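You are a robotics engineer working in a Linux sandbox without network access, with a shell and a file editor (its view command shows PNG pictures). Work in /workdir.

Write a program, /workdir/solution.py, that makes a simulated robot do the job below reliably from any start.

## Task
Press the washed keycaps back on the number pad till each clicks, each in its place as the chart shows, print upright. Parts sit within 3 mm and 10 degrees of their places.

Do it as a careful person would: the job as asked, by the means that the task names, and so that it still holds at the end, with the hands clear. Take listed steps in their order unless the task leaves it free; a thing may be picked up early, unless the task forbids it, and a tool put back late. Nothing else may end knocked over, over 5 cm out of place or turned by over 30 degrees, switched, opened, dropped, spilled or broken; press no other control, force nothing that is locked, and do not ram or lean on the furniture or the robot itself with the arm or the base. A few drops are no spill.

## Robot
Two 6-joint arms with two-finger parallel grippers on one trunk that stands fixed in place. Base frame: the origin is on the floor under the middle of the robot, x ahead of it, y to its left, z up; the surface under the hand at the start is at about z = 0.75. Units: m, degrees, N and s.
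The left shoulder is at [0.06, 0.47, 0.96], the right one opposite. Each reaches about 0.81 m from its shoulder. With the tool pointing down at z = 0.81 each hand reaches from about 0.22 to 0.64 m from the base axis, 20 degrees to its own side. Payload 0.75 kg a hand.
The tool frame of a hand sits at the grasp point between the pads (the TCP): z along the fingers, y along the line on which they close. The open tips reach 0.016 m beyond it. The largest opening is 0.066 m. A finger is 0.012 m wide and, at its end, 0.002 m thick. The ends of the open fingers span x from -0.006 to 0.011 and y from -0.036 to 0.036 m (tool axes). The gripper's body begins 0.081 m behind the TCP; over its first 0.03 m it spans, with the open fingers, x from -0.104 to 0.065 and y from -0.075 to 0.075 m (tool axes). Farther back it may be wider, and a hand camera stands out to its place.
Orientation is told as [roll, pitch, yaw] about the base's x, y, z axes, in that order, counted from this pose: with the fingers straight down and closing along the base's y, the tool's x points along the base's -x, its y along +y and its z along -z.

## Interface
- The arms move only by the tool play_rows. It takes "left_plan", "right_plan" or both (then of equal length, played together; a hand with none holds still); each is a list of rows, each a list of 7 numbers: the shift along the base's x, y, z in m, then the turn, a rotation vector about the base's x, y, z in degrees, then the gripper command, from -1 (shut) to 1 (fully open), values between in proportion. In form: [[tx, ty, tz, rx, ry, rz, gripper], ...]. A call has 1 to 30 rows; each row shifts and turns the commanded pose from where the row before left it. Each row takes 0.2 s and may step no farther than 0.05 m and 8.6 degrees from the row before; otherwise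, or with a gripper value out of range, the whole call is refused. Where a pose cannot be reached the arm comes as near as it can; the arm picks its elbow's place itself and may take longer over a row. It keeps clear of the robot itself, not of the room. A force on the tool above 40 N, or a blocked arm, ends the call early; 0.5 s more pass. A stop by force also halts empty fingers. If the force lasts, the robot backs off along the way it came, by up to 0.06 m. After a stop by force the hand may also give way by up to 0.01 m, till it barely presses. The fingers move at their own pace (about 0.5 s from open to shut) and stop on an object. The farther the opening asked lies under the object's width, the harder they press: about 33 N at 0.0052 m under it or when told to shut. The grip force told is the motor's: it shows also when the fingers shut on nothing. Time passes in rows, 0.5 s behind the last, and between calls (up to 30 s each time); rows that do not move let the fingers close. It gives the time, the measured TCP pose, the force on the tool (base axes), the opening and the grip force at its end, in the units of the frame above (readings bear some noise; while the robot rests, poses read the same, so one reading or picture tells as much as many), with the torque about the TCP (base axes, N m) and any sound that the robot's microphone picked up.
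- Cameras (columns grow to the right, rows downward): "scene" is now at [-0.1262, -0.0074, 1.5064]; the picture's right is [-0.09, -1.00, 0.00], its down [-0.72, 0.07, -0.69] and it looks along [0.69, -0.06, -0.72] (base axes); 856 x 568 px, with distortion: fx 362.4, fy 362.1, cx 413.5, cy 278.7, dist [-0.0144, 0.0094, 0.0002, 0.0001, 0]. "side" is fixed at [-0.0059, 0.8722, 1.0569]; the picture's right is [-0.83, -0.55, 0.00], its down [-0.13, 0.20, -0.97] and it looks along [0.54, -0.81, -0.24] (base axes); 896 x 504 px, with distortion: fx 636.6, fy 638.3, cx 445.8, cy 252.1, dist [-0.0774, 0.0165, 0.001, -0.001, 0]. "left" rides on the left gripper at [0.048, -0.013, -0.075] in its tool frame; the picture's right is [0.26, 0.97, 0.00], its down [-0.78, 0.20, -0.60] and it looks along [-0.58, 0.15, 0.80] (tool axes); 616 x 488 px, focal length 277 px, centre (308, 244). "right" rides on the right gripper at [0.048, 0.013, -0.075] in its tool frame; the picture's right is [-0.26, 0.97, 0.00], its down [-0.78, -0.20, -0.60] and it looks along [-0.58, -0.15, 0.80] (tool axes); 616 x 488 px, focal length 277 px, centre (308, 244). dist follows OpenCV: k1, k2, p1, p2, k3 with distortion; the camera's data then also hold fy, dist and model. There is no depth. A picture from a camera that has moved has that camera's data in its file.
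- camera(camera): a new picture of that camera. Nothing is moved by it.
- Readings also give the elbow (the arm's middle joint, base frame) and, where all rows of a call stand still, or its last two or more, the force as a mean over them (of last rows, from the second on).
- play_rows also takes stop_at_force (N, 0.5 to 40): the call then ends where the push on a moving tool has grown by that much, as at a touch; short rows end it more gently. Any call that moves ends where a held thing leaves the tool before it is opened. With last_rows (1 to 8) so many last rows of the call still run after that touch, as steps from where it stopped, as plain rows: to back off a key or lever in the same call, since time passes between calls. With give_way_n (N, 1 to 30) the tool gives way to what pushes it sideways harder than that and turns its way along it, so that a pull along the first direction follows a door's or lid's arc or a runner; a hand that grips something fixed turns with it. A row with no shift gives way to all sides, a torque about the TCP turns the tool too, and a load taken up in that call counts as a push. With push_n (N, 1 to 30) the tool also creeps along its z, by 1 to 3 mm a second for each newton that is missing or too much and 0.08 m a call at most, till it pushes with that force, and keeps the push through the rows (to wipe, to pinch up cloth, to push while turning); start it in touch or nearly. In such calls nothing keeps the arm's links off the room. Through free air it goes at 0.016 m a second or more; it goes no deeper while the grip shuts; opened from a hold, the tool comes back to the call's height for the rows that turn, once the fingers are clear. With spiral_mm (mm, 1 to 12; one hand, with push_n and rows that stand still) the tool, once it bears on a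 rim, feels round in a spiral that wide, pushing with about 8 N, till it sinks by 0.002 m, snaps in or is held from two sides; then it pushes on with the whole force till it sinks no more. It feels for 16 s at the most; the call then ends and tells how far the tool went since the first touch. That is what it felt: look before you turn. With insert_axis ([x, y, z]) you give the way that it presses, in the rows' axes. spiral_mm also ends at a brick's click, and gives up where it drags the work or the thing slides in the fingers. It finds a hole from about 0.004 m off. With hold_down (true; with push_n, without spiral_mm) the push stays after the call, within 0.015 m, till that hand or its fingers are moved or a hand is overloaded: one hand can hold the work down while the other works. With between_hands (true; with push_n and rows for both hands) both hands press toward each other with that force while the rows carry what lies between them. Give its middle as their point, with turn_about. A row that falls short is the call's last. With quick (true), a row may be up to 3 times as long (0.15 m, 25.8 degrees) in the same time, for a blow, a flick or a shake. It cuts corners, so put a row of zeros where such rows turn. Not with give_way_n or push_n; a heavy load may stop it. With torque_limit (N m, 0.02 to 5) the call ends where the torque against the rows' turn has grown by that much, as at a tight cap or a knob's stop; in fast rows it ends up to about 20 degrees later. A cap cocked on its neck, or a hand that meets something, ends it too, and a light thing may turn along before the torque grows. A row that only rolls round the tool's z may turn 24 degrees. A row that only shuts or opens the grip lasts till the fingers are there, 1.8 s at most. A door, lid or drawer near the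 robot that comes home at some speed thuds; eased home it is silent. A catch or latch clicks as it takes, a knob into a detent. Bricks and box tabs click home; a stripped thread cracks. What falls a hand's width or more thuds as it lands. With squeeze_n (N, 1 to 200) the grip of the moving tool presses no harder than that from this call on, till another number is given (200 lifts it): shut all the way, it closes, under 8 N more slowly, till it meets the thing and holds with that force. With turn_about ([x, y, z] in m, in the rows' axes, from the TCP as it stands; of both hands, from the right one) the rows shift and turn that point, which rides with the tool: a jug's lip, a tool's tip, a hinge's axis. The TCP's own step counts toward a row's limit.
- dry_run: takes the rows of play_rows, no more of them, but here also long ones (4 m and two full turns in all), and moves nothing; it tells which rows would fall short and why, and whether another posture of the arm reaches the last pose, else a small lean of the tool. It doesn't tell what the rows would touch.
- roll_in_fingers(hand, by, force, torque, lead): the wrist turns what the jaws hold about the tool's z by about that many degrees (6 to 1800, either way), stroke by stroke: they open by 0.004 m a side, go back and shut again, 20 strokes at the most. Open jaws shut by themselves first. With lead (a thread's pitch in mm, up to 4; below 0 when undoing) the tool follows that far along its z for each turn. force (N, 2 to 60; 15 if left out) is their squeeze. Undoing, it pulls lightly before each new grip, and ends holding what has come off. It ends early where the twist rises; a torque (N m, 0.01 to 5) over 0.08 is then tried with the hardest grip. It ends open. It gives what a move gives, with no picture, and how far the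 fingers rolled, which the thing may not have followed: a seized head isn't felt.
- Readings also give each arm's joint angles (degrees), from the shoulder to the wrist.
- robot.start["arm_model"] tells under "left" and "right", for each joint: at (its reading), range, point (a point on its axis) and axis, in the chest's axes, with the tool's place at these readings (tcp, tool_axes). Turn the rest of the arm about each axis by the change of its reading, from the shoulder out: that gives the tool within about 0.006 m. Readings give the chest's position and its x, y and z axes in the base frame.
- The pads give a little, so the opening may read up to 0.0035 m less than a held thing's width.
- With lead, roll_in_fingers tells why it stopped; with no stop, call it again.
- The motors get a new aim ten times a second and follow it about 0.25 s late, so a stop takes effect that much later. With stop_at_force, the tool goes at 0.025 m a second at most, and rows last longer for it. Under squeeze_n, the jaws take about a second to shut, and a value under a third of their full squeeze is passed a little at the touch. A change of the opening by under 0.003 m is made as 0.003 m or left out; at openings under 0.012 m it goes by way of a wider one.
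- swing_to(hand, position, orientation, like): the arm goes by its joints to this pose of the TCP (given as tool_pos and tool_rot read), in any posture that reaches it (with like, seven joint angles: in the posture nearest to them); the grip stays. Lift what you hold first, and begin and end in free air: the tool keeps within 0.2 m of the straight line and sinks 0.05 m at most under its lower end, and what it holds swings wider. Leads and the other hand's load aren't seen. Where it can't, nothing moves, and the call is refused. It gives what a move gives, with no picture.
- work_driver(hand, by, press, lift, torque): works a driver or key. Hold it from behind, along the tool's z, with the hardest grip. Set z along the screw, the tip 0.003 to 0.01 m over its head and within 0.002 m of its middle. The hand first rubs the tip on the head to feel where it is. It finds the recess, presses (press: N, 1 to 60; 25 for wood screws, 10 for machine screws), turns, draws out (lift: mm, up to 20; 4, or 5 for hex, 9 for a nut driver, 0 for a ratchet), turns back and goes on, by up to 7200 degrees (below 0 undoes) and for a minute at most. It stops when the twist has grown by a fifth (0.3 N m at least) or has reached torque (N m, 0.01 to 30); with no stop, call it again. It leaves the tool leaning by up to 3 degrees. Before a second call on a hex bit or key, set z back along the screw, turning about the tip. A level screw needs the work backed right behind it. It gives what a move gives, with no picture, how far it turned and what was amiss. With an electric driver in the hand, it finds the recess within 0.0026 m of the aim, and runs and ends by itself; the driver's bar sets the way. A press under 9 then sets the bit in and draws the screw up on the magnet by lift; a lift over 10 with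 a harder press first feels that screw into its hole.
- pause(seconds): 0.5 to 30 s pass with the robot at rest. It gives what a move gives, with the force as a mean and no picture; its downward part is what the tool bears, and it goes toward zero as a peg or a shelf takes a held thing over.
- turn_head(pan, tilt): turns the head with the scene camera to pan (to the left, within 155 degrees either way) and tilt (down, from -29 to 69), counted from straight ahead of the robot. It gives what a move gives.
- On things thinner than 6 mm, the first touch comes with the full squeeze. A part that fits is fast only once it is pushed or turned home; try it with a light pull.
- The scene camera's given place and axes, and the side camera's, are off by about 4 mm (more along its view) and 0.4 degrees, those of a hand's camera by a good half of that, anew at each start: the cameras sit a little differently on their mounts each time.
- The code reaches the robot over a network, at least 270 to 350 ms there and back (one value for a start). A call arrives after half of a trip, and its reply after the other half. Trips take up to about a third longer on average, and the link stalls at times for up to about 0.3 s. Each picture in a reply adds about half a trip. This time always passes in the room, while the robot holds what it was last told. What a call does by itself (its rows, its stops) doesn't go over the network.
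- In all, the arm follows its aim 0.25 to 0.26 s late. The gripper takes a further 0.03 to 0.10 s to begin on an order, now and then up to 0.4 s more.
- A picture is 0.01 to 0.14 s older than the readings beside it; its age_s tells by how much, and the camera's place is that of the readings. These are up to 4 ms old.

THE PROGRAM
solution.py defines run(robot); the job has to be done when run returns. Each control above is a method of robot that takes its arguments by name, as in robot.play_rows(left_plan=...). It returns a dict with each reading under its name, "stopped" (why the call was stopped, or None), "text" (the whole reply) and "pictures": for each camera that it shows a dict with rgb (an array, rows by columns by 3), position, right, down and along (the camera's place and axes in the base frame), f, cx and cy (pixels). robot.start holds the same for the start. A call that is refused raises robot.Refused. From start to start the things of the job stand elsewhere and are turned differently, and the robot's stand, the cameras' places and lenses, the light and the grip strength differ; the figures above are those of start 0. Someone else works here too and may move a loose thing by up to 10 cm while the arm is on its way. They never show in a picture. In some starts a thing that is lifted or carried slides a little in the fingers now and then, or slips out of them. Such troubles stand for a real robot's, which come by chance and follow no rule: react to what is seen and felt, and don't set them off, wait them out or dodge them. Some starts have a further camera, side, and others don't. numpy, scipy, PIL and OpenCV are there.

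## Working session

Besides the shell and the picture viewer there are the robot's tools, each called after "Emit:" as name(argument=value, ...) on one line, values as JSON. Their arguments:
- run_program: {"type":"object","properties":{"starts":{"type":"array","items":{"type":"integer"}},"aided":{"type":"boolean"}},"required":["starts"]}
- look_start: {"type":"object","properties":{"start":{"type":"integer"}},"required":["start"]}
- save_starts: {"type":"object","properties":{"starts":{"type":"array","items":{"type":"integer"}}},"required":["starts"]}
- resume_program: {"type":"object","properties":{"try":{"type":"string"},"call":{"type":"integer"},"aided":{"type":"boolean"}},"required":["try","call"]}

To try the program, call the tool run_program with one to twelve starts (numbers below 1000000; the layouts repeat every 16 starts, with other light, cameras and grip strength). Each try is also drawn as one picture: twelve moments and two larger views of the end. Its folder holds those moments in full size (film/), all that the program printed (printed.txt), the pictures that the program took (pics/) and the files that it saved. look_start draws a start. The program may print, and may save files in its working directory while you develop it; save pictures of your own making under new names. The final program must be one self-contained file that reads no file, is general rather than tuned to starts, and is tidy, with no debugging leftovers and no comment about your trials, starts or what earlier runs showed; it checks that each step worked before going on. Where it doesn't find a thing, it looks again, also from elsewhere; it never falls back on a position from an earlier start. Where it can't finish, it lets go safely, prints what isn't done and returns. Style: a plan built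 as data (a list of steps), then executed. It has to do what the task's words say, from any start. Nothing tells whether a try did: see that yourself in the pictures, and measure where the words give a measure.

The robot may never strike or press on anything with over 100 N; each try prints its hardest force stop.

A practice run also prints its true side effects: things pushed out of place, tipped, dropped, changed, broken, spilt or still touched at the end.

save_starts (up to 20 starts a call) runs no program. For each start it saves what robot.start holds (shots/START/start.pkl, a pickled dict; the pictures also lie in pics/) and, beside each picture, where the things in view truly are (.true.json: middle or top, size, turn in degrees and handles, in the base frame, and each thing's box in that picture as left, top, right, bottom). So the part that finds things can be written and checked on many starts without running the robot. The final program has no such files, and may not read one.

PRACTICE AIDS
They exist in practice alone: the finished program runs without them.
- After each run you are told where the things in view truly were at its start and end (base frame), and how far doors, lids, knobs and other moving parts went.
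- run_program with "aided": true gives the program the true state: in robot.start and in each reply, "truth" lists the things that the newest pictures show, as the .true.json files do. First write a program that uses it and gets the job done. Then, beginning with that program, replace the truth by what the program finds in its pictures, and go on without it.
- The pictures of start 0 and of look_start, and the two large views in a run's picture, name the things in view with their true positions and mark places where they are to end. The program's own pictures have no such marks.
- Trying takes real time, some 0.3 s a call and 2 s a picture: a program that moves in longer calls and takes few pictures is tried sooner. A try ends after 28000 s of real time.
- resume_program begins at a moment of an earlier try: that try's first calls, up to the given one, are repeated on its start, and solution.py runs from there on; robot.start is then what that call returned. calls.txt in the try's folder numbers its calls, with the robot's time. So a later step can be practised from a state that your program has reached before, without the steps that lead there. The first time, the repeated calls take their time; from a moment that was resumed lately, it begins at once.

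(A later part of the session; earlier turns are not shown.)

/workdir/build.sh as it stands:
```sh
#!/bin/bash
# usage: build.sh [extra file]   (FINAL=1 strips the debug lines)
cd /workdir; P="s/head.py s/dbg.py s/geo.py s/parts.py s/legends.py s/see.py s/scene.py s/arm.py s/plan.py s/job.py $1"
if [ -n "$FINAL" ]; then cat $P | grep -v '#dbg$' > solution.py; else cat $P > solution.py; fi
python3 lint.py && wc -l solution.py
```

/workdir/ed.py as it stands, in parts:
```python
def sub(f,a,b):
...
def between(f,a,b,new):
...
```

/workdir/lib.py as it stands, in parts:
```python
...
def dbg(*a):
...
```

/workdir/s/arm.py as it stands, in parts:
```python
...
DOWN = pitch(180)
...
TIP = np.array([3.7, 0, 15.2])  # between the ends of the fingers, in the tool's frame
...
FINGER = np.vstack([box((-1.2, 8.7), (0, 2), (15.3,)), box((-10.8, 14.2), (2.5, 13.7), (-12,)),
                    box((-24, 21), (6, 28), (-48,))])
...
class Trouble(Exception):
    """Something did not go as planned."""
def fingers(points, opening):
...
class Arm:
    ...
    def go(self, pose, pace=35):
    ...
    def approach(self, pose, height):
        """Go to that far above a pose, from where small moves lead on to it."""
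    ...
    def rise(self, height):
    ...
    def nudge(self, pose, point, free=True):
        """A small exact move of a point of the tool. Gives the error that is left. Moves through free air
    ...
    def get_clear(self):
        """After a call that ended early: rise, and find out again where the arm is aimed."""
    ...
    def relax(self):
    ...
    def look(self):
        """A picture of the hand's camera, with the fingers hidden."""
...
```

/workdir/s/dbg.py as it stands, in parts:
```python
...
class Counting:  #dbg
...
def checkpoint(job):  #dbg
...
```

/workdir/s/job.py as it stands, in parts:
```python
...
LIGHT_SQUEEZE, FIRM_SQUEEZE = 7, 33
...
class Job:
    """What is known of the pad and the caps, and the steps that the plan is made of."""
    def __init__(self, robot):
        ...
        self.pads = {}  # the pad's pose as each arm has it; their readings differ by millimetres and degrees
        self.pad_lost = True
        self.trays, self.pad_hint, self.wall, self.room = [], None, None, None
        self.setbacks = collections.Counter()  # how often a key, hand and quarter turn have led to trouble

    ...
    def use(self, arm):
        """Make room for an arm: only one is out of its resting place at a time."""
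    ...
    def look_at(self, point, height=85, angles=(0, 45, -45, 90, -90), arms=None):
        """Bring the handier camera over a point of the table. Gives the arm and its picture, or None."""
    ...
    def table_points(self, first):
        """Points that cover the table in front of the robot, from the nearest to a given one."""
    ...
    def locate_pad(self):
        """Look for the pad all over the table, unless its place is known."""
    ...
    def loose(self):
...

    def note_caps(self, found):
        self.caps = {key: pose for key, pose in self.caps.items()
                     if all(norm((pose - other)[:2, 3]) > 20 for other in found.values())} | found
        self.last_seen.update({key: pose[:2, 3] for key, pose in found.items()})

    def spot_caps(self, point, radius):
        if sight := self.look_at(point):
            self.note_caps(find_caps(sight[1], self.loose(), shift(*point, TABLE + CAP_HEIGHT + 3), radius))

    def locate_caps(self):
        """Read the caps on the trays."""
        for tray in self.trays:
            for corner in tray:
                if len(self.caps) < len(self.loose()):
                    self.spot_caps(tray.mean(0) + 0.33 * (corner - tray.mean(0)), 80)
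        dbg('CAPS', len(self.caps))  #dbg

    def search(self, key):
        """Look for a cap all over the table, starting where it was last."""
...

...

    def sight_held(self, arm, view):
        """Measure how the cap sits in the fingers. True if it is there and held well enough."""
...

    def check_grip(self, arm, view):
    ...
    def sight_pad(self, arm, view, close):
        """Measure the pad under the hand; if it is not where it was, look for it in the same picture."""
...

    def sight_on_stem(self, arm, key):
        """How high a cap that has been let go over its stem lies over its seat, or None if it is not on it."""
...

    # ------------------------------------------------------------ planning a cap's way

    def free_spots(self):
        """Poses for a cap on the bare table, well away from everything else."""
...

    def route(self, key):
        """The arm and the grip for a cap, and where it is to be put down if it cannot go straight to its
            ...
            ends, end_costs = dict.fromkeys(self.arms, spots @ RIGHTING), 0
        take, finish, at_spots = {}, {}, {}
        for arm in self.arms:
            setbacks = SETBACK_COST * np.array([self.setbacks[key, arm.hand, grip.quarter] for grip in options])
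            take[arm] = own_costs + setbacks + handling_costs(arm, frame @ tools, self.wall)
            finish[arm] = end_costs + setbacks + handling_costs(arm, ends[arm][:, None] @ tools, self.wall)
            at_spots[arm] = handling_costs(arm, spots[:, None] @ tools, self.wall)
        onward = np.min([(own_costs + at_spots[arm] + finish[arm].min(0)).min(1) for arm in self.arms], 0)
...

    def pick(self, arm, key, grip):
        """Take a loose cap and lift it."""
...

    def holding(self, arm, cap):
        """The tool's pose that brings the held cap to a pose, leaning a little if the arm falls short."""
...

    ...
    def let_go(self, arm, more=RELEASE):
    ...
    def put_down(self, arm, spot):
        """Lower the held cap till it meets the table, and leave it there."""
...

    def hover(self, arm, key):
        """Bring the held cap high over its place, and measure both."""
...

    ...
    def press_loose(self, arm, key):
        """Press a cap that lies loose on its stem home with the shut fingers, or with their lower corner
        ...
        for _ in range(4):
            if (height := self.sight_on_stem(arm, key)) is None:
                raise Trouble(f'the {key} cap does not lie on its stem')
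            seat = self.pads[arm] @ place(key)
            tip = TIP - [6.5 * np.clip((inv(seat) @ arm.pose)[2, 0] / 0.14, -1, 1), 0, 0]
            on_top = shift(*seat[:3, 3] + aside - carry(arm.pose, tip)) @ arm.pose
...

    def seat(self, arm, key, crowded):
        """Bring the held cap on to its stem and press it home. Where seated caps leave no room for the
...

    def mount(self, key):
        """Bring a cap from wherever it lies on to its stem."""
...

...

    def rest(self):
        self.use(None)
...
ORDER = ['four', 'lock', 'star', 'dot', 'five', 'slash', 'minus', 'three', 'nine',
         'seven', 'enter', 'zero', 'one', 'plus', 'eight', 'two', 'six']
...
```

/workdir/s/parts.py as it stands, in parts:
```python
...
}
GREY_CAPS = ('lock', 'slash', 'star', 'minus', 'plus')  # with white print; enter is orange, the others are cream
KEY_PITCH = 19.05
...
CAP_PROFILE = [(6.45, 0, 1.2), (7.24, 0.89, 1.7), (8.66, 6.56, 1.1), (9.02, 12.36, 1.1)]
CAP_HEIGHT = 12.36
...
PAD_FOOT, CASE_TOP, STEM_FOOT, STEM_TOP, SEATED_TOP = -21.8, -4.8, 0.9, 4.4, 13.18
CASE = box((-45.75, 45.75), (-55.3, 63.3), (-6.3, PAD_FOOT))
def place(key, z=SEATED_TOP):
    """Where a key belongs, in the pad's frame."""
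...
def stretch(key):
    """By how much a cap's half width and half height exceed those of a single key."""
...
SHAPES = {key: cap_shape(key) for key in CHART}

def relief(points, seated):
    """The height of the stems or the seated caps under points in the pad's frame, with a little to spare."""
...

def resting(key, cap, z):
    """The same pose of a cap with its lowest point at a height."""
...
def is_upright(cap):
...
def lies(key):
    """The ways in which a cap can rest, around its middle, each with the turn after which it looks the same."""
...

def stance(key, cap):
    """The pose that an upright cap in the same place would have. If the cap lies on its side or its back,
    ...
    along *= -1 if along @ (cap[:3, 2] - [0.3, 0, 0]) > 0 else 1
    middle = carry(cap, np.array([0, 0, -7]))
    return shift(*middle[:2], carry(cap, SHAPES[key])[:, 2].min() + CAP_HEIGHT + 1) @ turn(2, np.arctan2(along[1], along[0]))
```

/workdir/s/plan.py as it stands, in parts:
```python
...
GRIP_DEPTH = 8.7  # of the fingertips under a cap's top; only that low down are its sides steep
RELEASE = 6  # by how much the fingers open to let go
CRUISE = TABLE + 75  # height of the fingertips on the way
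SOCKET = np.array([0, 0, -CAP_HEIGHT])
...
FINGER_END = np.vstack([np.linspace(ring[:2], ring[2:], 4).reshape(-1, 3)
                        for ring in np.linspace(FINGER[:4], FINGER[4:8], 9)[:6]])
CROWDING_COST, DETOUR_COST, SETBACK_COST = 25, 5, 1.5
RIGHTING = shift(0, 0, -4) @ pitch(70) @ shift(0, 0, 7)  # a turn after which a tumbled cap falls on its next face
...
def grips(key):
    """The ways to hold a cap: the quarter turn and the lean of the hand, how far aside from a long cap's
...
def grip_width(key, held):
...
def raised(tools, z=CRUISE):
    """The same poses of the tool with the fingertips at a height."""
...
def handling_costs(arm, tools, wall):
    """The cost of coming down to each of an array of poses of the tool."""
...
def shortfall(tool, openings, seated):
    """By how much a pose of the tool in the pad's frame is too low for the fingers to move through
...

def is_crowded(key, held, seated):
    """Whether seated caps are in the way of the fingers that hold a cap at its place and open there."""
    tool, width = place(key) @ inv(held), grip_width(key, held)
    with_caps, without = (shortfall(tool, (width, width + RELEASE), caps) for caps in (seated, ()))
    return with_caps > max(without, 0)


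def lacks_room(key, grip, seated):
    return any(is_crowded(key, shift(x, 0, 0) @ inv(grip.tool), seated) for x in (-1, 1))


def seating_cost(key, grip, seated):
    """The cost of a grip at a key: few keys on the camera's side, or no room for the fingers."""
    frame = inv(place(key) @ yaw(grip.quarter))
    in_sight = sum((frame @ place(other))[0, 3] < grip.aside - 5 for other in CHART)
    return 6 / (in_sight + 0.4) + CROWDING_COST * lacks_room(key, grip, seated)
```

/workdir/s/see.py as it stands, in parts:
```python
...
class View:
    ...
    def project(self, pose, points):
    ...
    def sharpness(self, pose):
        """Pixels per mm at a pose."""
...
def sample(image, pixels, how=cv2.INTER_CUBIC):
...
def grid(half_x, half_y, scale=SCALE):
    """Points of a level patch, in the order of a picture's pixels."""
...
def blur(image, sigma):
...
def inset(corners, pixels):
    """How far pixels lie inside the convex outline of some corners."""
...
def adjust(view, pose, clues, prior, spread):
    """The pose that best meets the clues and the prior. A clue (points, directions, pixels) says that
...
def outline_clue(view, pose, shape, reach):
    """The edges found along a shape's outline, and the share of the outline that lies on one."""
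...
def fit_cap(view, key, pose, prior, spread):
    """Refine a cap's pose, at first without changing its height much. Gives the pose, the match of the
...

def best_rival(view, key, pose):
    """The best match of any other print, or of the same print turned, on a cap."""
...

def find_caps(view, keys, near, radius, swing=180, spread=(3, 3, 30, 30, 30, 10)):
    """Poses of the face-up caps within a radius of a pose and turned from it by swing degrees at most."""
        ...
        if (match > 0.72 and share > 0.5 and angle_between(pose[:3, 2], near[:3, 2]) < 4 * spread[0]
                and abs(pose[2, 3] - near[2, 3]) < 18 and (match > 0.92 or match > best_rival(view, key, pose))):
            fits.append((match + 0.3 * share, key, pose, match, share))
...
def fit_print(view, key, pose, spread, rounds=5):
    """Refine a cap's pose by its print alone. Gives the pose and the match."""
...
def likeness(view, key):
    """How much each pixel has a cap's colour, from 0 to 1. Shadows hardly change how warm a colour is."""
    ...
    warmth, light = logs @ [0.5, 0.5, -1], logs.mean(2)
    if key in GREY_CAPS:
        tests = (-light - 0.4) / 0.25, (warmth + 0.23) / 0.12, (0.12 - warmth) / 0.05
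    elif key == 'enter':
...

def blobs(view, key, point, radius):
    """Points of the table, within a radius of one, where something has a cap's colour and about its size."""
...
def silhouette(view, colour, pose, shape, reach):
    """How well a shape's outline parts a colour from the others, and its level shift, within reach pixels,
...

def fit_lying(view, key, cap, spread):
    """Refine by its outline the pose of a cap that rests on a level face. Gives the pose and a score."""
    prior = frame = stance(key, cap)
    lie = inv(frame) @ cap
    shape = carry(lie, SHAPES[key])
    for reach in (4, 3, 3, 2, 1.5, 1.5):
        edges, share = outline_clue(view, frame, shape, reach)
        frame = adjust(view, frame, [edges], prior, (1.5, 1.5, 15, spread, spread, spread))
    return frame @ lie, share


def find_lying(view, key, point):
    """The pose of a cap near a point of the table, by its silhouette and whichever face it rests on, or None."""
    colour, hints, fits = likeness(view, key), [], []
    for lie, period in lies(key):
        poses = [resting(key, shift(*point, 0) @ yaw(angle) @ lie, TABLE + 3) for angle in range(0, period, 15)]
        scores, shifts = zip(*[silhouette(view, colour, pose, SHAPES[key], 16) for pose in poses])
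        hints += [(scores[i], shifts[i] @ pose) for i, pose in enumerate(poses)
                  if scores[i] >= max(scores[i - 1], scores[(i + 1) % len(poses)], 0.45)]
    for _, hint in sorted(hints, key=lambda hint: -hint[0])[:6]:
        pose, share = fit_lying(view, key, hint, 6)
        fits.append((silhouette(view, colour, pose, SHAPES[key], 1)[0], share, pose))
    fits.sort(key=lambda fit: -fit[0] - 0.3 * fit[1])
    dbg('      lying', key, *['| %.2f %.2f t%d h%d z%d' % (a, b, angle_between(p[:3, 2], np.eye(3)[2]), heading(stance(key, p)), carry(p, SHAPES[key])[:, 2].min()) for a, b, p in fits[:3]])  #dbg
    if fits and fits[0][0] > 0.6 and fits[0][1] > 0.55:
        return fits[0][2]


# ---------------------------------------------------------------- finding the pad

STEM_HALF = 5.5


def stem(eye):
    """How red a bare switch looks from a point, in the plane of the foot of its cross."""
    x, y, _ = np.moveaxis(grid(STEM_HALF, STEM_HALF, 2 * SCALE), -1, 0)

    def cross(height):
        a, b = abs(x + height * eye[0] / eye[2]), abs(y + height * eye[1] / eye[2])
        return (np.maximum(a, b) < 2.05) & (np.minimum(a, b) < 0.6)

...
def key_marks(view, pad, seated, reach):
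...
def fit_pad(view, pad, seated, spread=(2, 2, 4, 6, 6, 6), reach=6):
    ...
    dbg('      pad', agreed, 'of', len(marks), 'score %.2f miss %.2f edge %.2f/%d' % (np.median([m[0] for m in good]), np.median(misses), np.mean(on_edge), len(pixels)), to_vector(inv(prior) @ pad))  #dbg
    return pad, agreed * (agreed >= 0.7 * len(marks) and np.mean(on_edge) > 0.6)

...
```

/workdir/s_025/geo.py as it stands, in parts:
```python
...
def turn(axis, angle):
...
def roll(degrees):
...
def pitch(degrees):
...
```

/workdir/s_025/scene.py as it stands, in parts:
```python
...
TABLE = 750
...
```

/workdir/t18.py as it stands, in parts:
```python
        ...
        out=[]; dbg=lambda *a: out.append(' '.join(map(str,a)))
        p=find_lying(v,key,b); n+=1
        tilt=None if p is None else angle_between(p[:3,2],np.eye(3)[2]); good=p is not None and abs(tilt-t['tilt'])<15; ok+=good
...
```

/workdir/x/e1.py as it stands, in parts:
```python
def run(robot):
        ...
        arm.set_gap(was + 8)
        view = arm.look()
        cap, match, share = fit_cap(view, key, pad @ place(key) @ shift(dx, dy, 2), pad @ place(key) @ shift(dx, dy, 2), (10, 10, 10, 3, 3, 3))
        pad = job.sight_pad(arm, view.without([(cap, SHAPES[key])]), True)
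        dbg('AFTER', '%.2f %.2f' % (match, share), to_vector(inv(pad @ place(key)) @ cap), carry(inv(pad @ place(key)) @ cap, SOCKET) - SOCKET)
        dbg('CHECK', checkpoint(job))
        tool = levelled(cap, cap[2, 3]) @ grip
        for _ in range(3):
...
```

View /workdir/v/a.png

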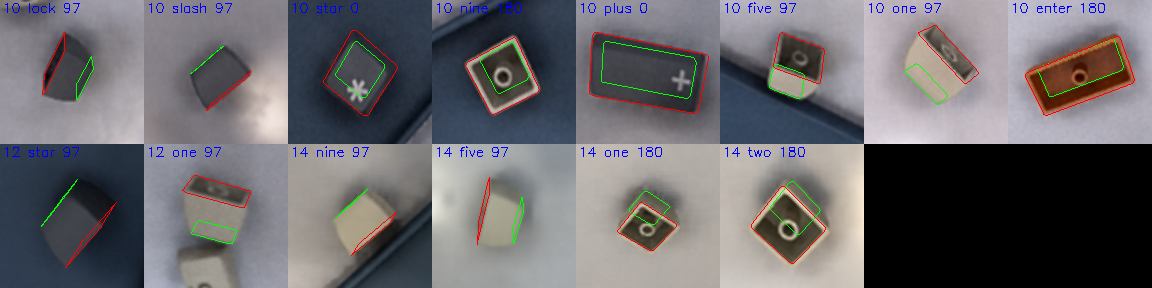

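```bash
cd /workdir && cat > /tmp/e.py <<'EOF'
from ed import *
f='s/parts.py'
between(f,'def relief(','def resting(','''def colour_of(key):
    return 'grey' if key in GREY_CAPS else 'orange' if key == 'enter' else 'cream'


def relief(points, seated):
    """The height of the pad under points in its frame, with a little to spare; beside it, far down."""
    halves, depths, _ = np.transpose(CAP_PROFILE)
    on_case = np.all((points[..., :2] > CASE.min(0)[:2] - 1) & (points[..., :2] < CASE.max(0)[:2] + 1), -1)
    heights = np.where(on_case, CASE_TOP, 2 * PAD_FOOT)
    for key in CHART:
        offsets = abs(points - place(key)[:3, 3])[..., :2]
        if key in seated:
            over = SEATED_TOP - np.interp(np.max(offsets - stretch(key), -1) - 0.5, halves, depths, right=np.inf)
        else:
            over = np.interp(offsets.max(-1), (4, 5, 8), (STEM_TOP, STEM_FOOT, STEM_FOOT), right=-np.inf)
        heights = np.maximum(heights, over)
    return heights


''')
sub(f,"  # with white print; enter is orange, the others are cream","  # these have white print")
sub(f,'''def stance(''','''def middle_of(cap):
    return carry(cap, np.array([0, 0, -7]))


def stance(''')
sub(f,'''    middle = carry(cap, np.array([0, 0, -7]))
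    return shift(*middle[:2], carry(cap, SHAPES[key])[:, 2].min() + CAP_HEIGHT + 1) @ turn(2, np.arctan2(along[1], along[0]))''','''    foot = carry(cap, SHAPES[key])[:, 2].min()
    return shift(*middle_of(cap)[:2], foot + CAP_HEIGHT + 1) @ turn(2, np.arctan2(along[1], along[0]))''')
f='s/see.py'
between(f,'def best_rival(','def find_caps(','''def read_print(view, key, pose):
    """The print that best matches on a cap of this key's colour and shape: its match, key and quarter turn."""
    return max((fit_print(view, other, pose @ yaw(quarter), (0.1, 0.1, 1, 0.5, 0.5, 0.1), 3)[1], other, quarter)
               for other in CHART for quarter in range(0, 360, 90)
               if colour_of(other) == colour_of(key) and np.all(np.roll(stretch(other), quarter // 90) == stretch(key)))


''')
sub(f,'(match > 0.92 or match > best_rival(view, key, pose))','(match > 0.92 or read_print(view, key, pose)[1:] == (key, 0))')
between(f,'    if key in GREY_CAPS:\n        tests','def blobs(','''    tests = {'grey': [(-light - 0.4) / 0.25, (warmth + 0.23) / 0.12, (0.12 - warmth) / 0.05],
             'cream': [(warmth - 0.03) / 0.09, (0.5 - warmth) / 0.1], 'orange': [(warmth - 0.3) / 0.2]}
    return (np.clip(np.min(tests[colour_of(key)], 0), 0, 1) * view.free).astype(np.float32)


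''')
between(f,'def fit_lying(','# ---------------------------------------------------------------- finding the pad','''def fit_lying(view, key, cap, spread):
    """Refine by its outline the pose of a cap that rests on a level face. Gives the pose and how well it fits."""
    prior = frame = shift(*middle_of(cap))
    lie = inv(frame) @ cap
    for reach in (4, 3, 3, 2, 1.5, 1.5):
        edges, share = outline_clue(view, frame, carry(lie, SHAPES[key]), reach)
        frame = adjust(view, frame, [edges], prior, (1.5, 1.5, 15, spread, spread, spread))
    return frame @ lie, share


def follow_lying(view, key, cap, reach):
    """The pose of a tumbled cap that shows within reach pixels of a known pose, or None."""
    score, moved = silhouette(view, likeness(view, key), cap, SHAPES[key], reach)
    cap, share = fit_lying(view, key, moved @ cap, reach / 6)
    dbg('      follow %.2f %.2f' % (score, share), moved[:2, 3], to_vector(cap))  #dbg
    return cap if score > 0.35 and share > 0.5 else None


def find_lying(view, key, point):
    """The cap of this key's colour and shape at a point of the table, whichever face it rests on, as {key: pose}.
    If its print does not show, it is taken for this key."""
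    colour, hints, fits = likeness(view, key), [], []
    for lie, period in lies(key):
        poses = [resting(key, shift(*point, 0) @ yaw(angle) @ lie, TABLE + 2) for angle in range(0, period, 15)]
        scores, shifts = zip(*[silhouette(view, colour, pose, SHAPES[key], 20) for pose in poses])
        hints += [(scores[i] + is_upright(pose), shifts[i] @ pose) for i, pose in enumerate(poses)
                  if scores[i] >= max(scores[i - 1], scores[(i + 1) % len(poses)], 0.35)]
    for _, hint in sorted(hints, key=lambda hint: -hint[0])[:7]:
        pose, share = fit_lying(view, key, hint, 6)
        if is_upright(pose):
            _, other, quarter = read_print(view, key, pose)
            pose, match, _ = fit_cap(view, other, pose @ yaw(quarter), pose @ yaw(quarter), (3, 3, 10, 5, 5, 5))
            dbg('      reads', other, '%.2f' % match)  #dbg
            if match > 0.72:
                return {other: pose}
        elif share > 0.6:
            fits.append((silhouette(view, colour, pose, SHAPES[key], 1)[0] + 0.3 * share, pose))
    score, pose = max(fits, key=lambda fit: fit[0], default=(0, None))
    dbg('      lying', key, *['| %.2f t%d h%d z%d' % (a, angle_between(p[:3, 2], np.eye(3)[2]), heading(stance(key, p)), carry(p, SHAPES[key])[:, 2].min()) for a, p in sorted(fits, key=lambda fit: -fit[0])[:3]])  #dbg
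    return {key: pose} if score > 0.78 else {}


''')
sub(f,'agreed >= 0.7 * len(marks)','agreed >= 0.6 * len(marks)')
open(f,'a').write('''

def oddness(view, key, pad, seated, caps):
    """How much each pixel speaks for (1) or against (-1) a stray cap, given the pad and the known caps."""
    alike = [(pose, SHAPES[other]) for other, pose in (caps | {other: pad @ place(other) for other in seated}).items()
             if colour_of(other) == colour_of(key)]
    colour = likeness(view, key)
    unexplained = view.without(alike + [(pad, CASE), (pad @ shift(0, 0, 2), CASE)] * (key in GREY_CAPS), 3).free
    evidence = (colour * (1 + unexplained) - 1) * view.free
    for score, point, _ in key_marks(view, pad, seated, 1).values():
        middle = np.round(view.project(pad, point)).astype(int).tolist()
        cv2.circle(evidence, middle, round(5 * view.sharpness(pad)), float(np.clip(5 * (0.7 - score), -1, 1)), -1)
    return evidence


def find_stray(sights, key, points, seated, caps):
    """Which of some points in the pad's frame is the middle of a stray cap, or None.
    The sights are views from several sides, each with the pad's pose in it."""
    scores = np.mean([sample(blur(oddness(view, key, pad, seated, caps), 4 * view.sharpness(pad)),
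                             view.project(pad, points), cv2.INTER_LINEAR) for view, pad in sights], 0)
    best = scores > scores.max() - 0.05
    best &= norm(points - points.reshape(-1, 3)[scores.argmax()], axis=-1) < 20
    dbg('      stray %.2f' % scores.max(), points[best].mean(0))  #dbg
    return points[best].mean(0) if scores.max() > 0.1 else None
''')
f='s/plan.py'
sub(f,'np.linspace(FINGER[:4], FINGER[4:8], 9)[:6]])','np.linspace(FINGER[:4], FINGER[4:8], 10)])')
between(f,'def is_crowded(','def lacks_room(','''def is_crowded(key, held, seated):
    """Whether seated caps are in the way of the fingers that hold a cap at its place and open there."""
    tool, width = place(key) @ inv(held), grip_width(key, held)
    with_caps, without = (shortfall(tool, (width, width + RELEASE), caps) for caps in (seated, ()))
    return with_caps > max(without, 0)


def is_hindered(tool, opening, pad, seated, caps):
    """Whether the open fingers would come down on the pad or on one of some loose caps."""
    ends = carry(tool, np.vstack(fingers(FINGER_END[:32], opening)))
    return shortfall(inv(pad) @ tool, [opening], seated) > 0 or any(
        np.all(abs(carry(inv(cap), ends) - SOCKET / 2)[:, :2] < 10 + stretch(key), 1).any() for key, cap in caps.items())


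''')
sub(f,'CROWDING_COST, DETOUR_COST, SETBACK_COST = 25, 5, 1.5','CROWDING_COST, DETOUR_COST, SETBACK_COST = 25, 5, 2')
sub(f,'RELEASE = 6  # by how much the fingers open to let go','CLEARANCE, RELEASE = 10, 6  # by how much the fingers are wider than a cap to take it, and to let it go')
f='s/job.py'
between(f,'    def note_caps(','    def locate_caps(','''    def note_caps(self, found):
        """Take note of loose caps, and forget those that were thought to lie in their places."""
        found = {key: cap for key, cap in found.items() if key not in self.seated and not self.is_on_pad(cap[:2, 3], 0)}
        self.caps = {key: cap for key, cap in self.caps.items()
                     if all(norm(middle_of(cap) - middle_of(other)) > 14 for other in found.values())} | found
        self.last_seen.update({key: cap[:2, 3] for key, cap in found.items()})

    def is_on_pad(self, point, margin):
        return any(inset(carry(pad, CASE)[:, :2], point) > -margin for pad in self.pads.values())

    def spot_caps(self, view, point, radius):
        self.note_caps(find_caps(view, self.loose(), shift(*point, TABLE + CAP_HEIGHT + 2), radius))

''')
sub(f,'''                if len(self.caps) < len(self.loose()):
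                    self.spot_caps(tray.mean(0) + 0.33 * (corner - tray.mean(0)), 80)
''','''                point = tray.mean(0) + 0.33 * (corner - tray.mean(0))
                if len(self.caps) < len(self.loose()) and (sight := self.look_at(point)):
                    self.spot_caps(sight[1], point, 80)
''')
between(f,'    def search(','    def sight_held(','''    def search_table(self, key, point, oddities):
        """Look for a cap around a point, and then closely at whatever has its colour. What has its colour
        and is no cap lying flat joins the oddities."""
        if not (sight := self.look_at(point, 120)):
            return
        self.spot_caps(sight[1], point, 110)
        for blob in blobs(sight[1], key, point, 125):
            known = oddities + [middle_of(cap)[:2] for cap in self.caps.values()]
            if key in self.caps or any(norm(blob - other) < 14 for other in known) or self.is_on_pad(blob, 3):
                continue
            if 215 < blob[0] < np.polyval(self.wall, blob[1]) + 25 and (closer := self.look_at(blob)):
                self.spot_caps(closer[1], blob, 30)
                if key not in self.caps:
                    blob = next(iter(blobs(closer[1], key, blob, 25)), None)
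                    found = {} if blob is None else find_lying(closer[1], key, blob)
                    self.note_caps(found)
                    oddities += [blob] * (blob is not None and not found)

    def search(self, key):
        """Look for a cap on the pad and all over the table, starting where it was last. If it lies on the pad
        or askew, clear it away from there."""
        dbg('STRAY search', key, self.last_seen.get(key))  #dbg
        points, oddities = self.table_points(self.last_seen.get(key, self.trays[0].mean(0))), []
        turn_of_pad = 0 if self.is_on_pad(points[0], 15) else 1 if self.is_on_pad(points[0], 120) else 4
        for count, point in enumerate(points):
            if count == turn_of_pad and key in self.last_seen and self.search_pad(key):
                return
            self.search_table(key, point, oddities)
            if key in self.caps:
                return
        for point in oddities:
            if self.clear_oddity(key, point):
                return
        raise Trouble(f'the {key} cap is not to be found')

    def look_around(self, point):
        """Views of a point from up to three sides, all by the same arm."""
        views, arms = [], self.arms
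        for angle in 0, 75, -75:
            if sight := self.look_at(point, 95, (angle, 0.7 * angle, 1.4 * angle), arms):
                arms = sight[:1]
                views.append(sight[1])
        return views

    def search_pad(self, key):
        """If a cap lies on its stem press it home, and if elsewhere on the pad take it off. True if it was there."""
        views = self.look_around(self.pads[self.working or self.arms[0]][:2, 3])
        arm, sights = self.working, []
        for view in views:
            sights.append((view, self.sight_pad(arm, view, False)))
            if height_on_stem(view, key, self.pads[arm]) is not None:
                self.press_in_place(key)
                return True
        points = grid(62, 74, 0.5).reshape(-1, 1, 3) + [0, 4, 0] + box((0,), (0,), range(3, 14, 2))
        points[..., 2] += np.maximum(relief(points, self.seated), PAD_FOOT)
        if not sights or (middle := find_stray(sights, key, points, self.seated, self.caps)) is None:
            return False
        self.clear_away(arm, key, carry(self.pads[arm], middle))
        return True

    def clear_oddity(self, key, point):
        """If something of a cap's colour and size lies askew at a point of the table, move it. True if so."""
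        views = self.look_around(point)
        pad = self.pads[self.working]
        points = grid(20, 20, 0.5).reshape(-1, 1, 3) + [*point, TABLE] + box((0,), (0,), range(0, 26, 2))
        if len(views) < 2 or (middle := find_stray([(view, pad) for view in views], key, carry(inv(pad), points), self.seated, self.caps)) is None:
            return False
        self.clear_away(self.working, key, carry(pad, middle))
        return True

    def sight_cap(self, arm, key, close):
        """Measure a loose cap that should lie under the hand."""
        view, near = arm.look(), self.caps.pop(key)
        if is_upright(near):
            found = find_caps(view, [key], near, 4, 0) if close else find_caps(view, self.loose(), near, 25)
            if key not in found and (blob := next(iter(blobs(view, key, near[:2, 3], 25)), None)) is not None:
                found |= find_lying(view, key, blob)
        else:
            cap = follow_lying(view, key, near, 10 if close else 40)
            found = {} if cap is None else {key: cap}
        self.note_caps(found)
        if key not in self.caps or norm(to_vector(inv(near) @ found[key]) / [30, 30, 30, 40, 40, 40]) > 1:
            raise Trouble(f'the {key} cap is not where it was')
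        return found[key]

''')
between(f,'    def sight_on_stem(','    # ------------------------------------------------------------ planning','')
sub(f,'''            if (height := self.sight_on_stem(arm, key)) is None:
                raise Trouble(f'the {key} cap does not lie on its stem')
            seat = self.pads[arm] @ place(key)
''','''            view = arm.look()
            pad = self.sight_pad(arm, view.without([(self.pads[arm] @ place(key, SEATED_TOP + 2), SHAPES[key])], 6), True)
            if (height := height_on_stem(view, key, pad)) is None:
                raise Trouble(f'the {key} cap does not lie on its stem')
            seat = pad @ place(key)
''')
open('s/see.py','a').write('''

def height_on_stem(view, key, pad):
    """How high over its seat a cap lies loose on its stem, or None if it is not on it."""
    near = pad @ place(key, SEATED_TOP + 2)
    cap, match, share = fit_cap(view, key, near, near, (8, 8, 5, 1.5, 1.5, 2))
    off = to_vector(inv(pad @ place(key)) @ cap)
    dbg('    ON STEM %.2f %.2f' % (match, share), off)  #dbg
    if match > 0.7 and norm(off[:3]) < 15 and norm(off[3:5]) < 2.5 and off[5] < 6:
        return np.clip(off[5], 1, 4)
''')
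sub(f,'''        take, finish, at_spots = {}, {}, {}
        for arm in self.arms:
            setbacks = SETBACK_COST * np.array([self.setbacks[key, arm.hand, grip.quarter] for grip in options])
            take[arm] = own_costs + setbacks + handling_costs(arm, frame @ tools, self.wall)
            finish[arm] = end_costs + setbacks + handling_costs(arm, ends[arm][:, None] @ tools, self.wall)
''','''        others = {other: pose for other, pose in self.caps.items() if other != key and norm((pose - cap)[:2, 3]) < 60}
        take, finish, at_spots = {}, {}, {}
        for arm in self.arms:
            hindered = [is_hindered(tool, grip_width(key, inv(tool) @ cap) + CLEARANCE, self.pads[arm], self.seated, others)
                        for tool in frame @ tools]
            take[arm] = (own_costs + CROWDING_COST * np.array(hindered) + self.setback_costs('take', key, arm, options)
                         + handling_costs(arm, frame @ tools, self.wall))
            finish[arm] = (end_costs + self.setback_costs('seat', key, arm, options)
                           + handling_costs(arm, ends[arm][:, None] @ tools, self.wall))
''')
sub(f,'''    def route(self, key):''','''    def setback_costs(self, step, key, arm, options):
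        return SETBACK_COST * np.array([self.setbacks[step, key, arm.hand, grip.quarter] for grip in options])

    def route(self, key):''')
between(f,'    def pick(self','    def holding(','''    def close_on(self, arm, key, tool, cap):
        """Come down to a pose and close the fingers on a cap. Where something is in their way, higher up will do."""
        for _ in range(10):
            error = arm.nudge(tool, TIP)
            dbg('      grasp error', error, error @ tool[:3, :3])  #dbg
            if abs(error @ tool[:3, 1]) < 1.2 and norm(error[:2]) < 1.6 and abs(error[2]) < 1:
                break
        if norm(error[:2]) > 4 or not -2.5 < error[2] < 5.5:
            raise Trouble(f'the fingers do not get to the {key} cap')
        arm.relax() if error[2] > 3 else None
        arm.grip(LIGHT_SQUEEZE)
        self.caps.pop(key, None)
        self.held = key, inv(arm.pose) @ cap
        if arm.opening < 6:
            raise Trouble(f'the fingers missed the {key} cap')

    def pick(self, arm, key, tool):
        """Take a loose cap, with the tool at a pose in the frame of its stance, and lift it."""
        self.use(arm)
        grip = inv(self.caps[key]) @ stance(key, self.caps[key]) @ tool
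        width = grip_width(key, inv(grip))
        arm.gap = width + CLEARANCE
        arm.go(raised(self.caps[key] @ grip))
        arm.approach(self.sight_cap(arm, key, False) @ grip, GRIP_DEPTH + (8 if is_upright(self.caps[key]) else 13))
        cap = self.sight_cap(arm, key, True)
        self.close_on(arm, key, cap @ grip, cap)
        if abs(arm.opening + 1 - width) > 3.5:
            self.let_go(arm, CLEARANCE)
            raise Trouble(f'the fingers closed on something other than the {key} cap')
        arm.go(raised(arm.pose), pace=20)
        if is_upright(cap):
            self.check_grip(arm, arm.look())

    def clear_away(self, arm, key, middle):
        """Take a cap of which only the middle is known, with the fingers clear of the pad, to the bare table."""
        pad, gap, options = self.pads[arm], 36 + stretch(key).max() * 2, []
        for angle, lean in itertools.product(range(0, 360, 15), (0, 15, -15)):
            tool = shift(*middle) @ shift(0, 0, -4) @ yaw(angle) @ pitch(lean) @ DOWN @ shift(*-TIP)
            higher = max(shortfall(inv(pad) @ tool, np.arange(0, gap + 4, 4), self.seated) + 1.5, 0)
            tool, way = shift(0, 0, higher) @ tool, ('clear', key, angle % 180 // 45)
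            options.append((handling_costs(arm, tool, self.wall) + higher + abs(lean) / 10 + SETBACK_COST * self.setbacks[way], way, tool))
        cost, way, tool = min(options, key=lambda option: option[0])
        dbg('STRAY clear', key, 'cost %.1f' % cost, carry(inv(pad), middle), carry(inv(pad) @ tool, TIP), heading(inv(pad) @ tool))  #dbg
        if not np.isfinite(cost):
            raise Trouble(f'the {key} cap is out of reach')
        self.setbacks[way] += 1
        self.last_seen[key] = middle[:2]
        arm.gap = gap
        arm.go(raised(tool))
        arm.approach(tool, 16)
        arm.look()  #dbg
        self.close_on(arm, key, tool, shift(*middle) @ roll(180) @ shift(*-SOCKET / 2))
        dbg('      opening', arm.opening)  #dbg
        self.put_aside(arm)

''')
sub(f,"        arm.relax() if error[2] > 3 else None\n","        if error[2] > 3:\n            arm.relax()\n")
sub(f,'''    def hover(self''','''    def put_aside(self, arm):
        """Put the held cap down on the handiest free spot, tilted as it is."""
        arm.go(raised(arm.pose), pace=20)
        key, held = self.held
        cap = shift(*-arm.pose[:3, 3]) @ arm.pose @ held
        spots = self.free_spots() @ resting(key, cap, -CAP_HEIGHT)
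        costs = handling_costs(arm, spots @ inv(held), self.wall) + norm((spots @ inv(held) - arm.pose)[:, :3], axis=(1, 2)) / 100
        self.put_down(arm, spots[costs.argmin()])

    def hover(self''')
sub(f,'''    def seat(self''','''    def press_in_place(self, key):
        """Come down over a cap that lies loose on its stem, and press it home."""
        options = [(grip.cost + handling_costs(arm, self.pads[arm] @ place(key) @ grip.tool, self.wall)
                    + seating_cost(key, grip, ()) + self.setback_costs('seat', key, arm, [grip])[0], arm, grip)
                   for arm in self.arms for grip in grips(key)]
        cost, arm, grip = min(options, key=lambda option: option[0])
        if not np.isfinite(cost):
            raise Trouble(f'the place of the {key} cap is out of reach')
        self.setbacks['seat', key, arm.hand, grip.quarter] += 1
        self.use(arm)
        arm.gap, arm.clicked = grip_width(key, inv(grip.tool)) + CLEARANCE, False
        arm.go(raised(self.pads[arm] @ place(key) @ grip.tool))
        arm.approach(self.sight_pad(arm, arm.look(), False) @ place(key) @ grip.tool, GRIP_DEPTH + 12)
        self.press_loose(arm, key)
        arm.go(raised(arm.pose), pace=20)

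    def seat(self''')
between(f,'    def mount(self','    def rest(','''    def move_on(self, key):
        """Bring a cap from where it lies on to its stem, or to a spot from where that can be done."""
        dbg('CHECK', checkpoint(self))  #dbg
        arm, grip, spot = self.route(key)
        step = 'take'
        try:
            self.pick(arm, key, grip.tool)
            if spot is None:
                step = 'seat'
                self.seat(arm, key, lacks_room(key, grip, self.seated))
            else:
                self.put_down(arm, spot)
        except Trouble:
            self.setbacks[step, key, arm.hand, grip.quarter] += 1
            raise

    def mount(self, key):
        """Bring a cap from wherever it is on to its stem."""
        for _ in range(12):
            if key in self.seated:
                return
            self.locate_pad()
            if key in self.caps:
                self.move_on(key)
            else:
                self.search(key)
        raise Trouble(f'no way was found to bring the {key} cap to its place')

    def inspect(self):
        """Look at the pad from several sides. A cap whose print shows in no view does not count as seated."""
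        self.locate_pad()
        confirmed = set()
        for view in self.look_around(self.pads[self.working or self.arms[0]][:2, 3]):
            marks = key_marks(view, self.sight_pad(self.working, view, False), self.seated, 1)
            dbg('INSPECT', {k: round(float(m[0]), 2) for k, m in marks.items() if m[0] < 0.85}, len(marks))  #dbg
            confirmed |= {key for key, mark in marks.items() if mark[0] > 0.6}
        self.seated &= confirmed

    def recover(self):
        """After trouble: get the working hand clear and empty."""
        arm = self.working
        if arm is None:
            return
        if self.held:
            self.last_seen[self.held[0]] = arm.pose[:2, 3]
            if self.held[0] in self.seated or arm.opening < 6:
                self.let_go(arm)
        if arm.aim is None:
            arm.get_clear()
        elif carry(arm.pose, TIP)[2] < CRUISE - 10:
            arm.rise(15)
            arm.go(raised(arm.pose), pace=20)
        arm.look()  #dbg
        if self.held and arm.opening > 6:
            self.put_aside(arm)
        self.held = None

''')
between(f,'PLAN =',None,'''MOUNTING = [(Job.mount, key) for key in ORDER]
PLAN = [(Job.wake,), (Job.survey_table,), (Job.locate_caps,), (Job.locate_pad,),
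        *MOUNTING, (Job.inspect,), *MOUNTING, (Job.rest,)]
TRIES = 6


def attempt(job, step, *arguments):
    """Carry out a step, getting the hand clear after each trouble. True if the step is done."""
    for _ in range(TRIES):
        try:
            job.recover() if job.in_trouble else None
            job.in_trouble = False
            step(job, *arguments)
            return True
        except Trouble as trouble:
            dbg('TROUBLE', trouble)  #dbg
            print('trouble:', str(trouble)[:70])
            job.in_trouble = True
            if 'not to be found' in str(trouble): return False  #dbg
    return False


def run(robot):
    robot = Counting(robot)  #dbg
    job, failures = Job(robot), 0
    for step, *arguments in PLAN:
        failures += not attempt(job, step, *arguments)
        if failures: break
    print('done', len(job.seated))
''')
sub(f,"        self.pad_lost = True\n        self.trays","        self.pad_lost, self.in_trouble = True, False\n        self.trays")
sub(f,"how often a key, hand and quarter turn have led to trouble","how often each way of doing a step has led to trouble")
EOF
python /tmp/e.py; sed -i 's/p=find_lying(v,key,b); n+=1/r=find_lying(v,key,b); p=r.get(key); n+=1; out=[" ".join(out)]/' t18.py; ./build.sh; python t18.py | grep "BAD\|NO\|^[0-9]* [0-9]*$"
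```

```text
1743 solution.py
14 two d22 truth 180 -106.0 BAD reads eight 0.34       lying two | 0.68 t97 h163 z735 | 0.68 t174 h-16 z719 | 0.65 t93 h76 z724
37 38
```

```bash
cd /workdir && ls && wc -l s/*.py && cat build.sh && cat sm.sh
```

```text
a1.py
a2.py
a3.py
a4.py
an4.py
body.py
build.sh
cal1.py
cal2.py
cal3.py
cal4.py
cap0.py
capviews.pkl
capviews2.pkl
dev.py
ds.py
e1.py
ed.py
fing.py
geo0.py
kin0.py
lib.py
lib0.py
lib1.py
lib2.py
lib3.py
lint.py
mkleg.py
mont.py
montage.py
padviews.pkl
pics
plt.py
rect.py
runs
s
s_021
s_025
shots
sm.sh
solution.py
start0
stiff.py
sweep.py
sweep2.py
sysid.py
sysid2.py
sysid3.py
t1.py
t10.py
t11.py
t12.py
t13.py
t14.py
t15.py
t16.py
t17.py
t18.py
t2.py
t3.py
t4.py
t5.py
t6.py
t7.py
t8.py
t9.py
tpl0.pkl
tpl0.py
tpl1.py
v
x
  229 s/arm.py
   35 s/dbg.py
   63 s/geo.py
   11 s/head.py
  641 s/job.py
   50 s/legends.py
   98 s/parts.py
   94 s/plan.py
   47 s/scene.py
  475 s/see.py
 1743 total
#!/bin/bash
# usage: build.sh [extra file]   (FINAL=1 strips the debug lines)
cd /workdir; P="s/head.py s/dbg.py s/geo.py s/parts.py s/legends.py s/see.py s/scene.py s/arm.py s/plan.py s/job.py $1"
if [ -n "$FINAL" ]; then cat $P | grep -v '#dbg$' > solution.py; else cat $P > solution.py; fi
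python3 lint.py && wc -l solution.py
#!/bin/bash
# compact summary of a run's log
for r in "$@"; do echo "== $r"
awk '/^ROUTE/{printf "\n%d %s %s %s q%s l%s %s", NR,$2,$4,substr($5,1,1),$6,$7,($8=="None"?"":"relay"); g=0} /grasp error/{g++} /crowded/{printf " CROWD"} /held /&&/tip/{d=$NF; sub(/\]/,"",d); if(d=="")d=$(NF-1); printf " g%d d%.1f m%s",g,d,$4} /^    over/{printf " o"} /contact/{printf " c"} /press /{printf " p%s%s",$2,($NF=="click"?"*":"")} /RETRY/{printf " RETRY"} /NO CLICK/{$1="";$2="";$3="";printf " NOCLICK%s",$0} /ON STEM/{$1="";$2="";printf " STEM%s",$0} /FINGERTIP/{printf " f"} /^TROUBLE/{printf " !%d:%s",NR,substr($0,9,70)} /heard/{match($0,/heard: [a-z, ]*/); printf " {%s}",substr($0,RSTART+7,RLENGTH-7)} /^STRAY/{printf "\n%d %s",NR,$0} END{print ""}' runs/$r/dbg.txt | sed 's/  */ /g'; done
```

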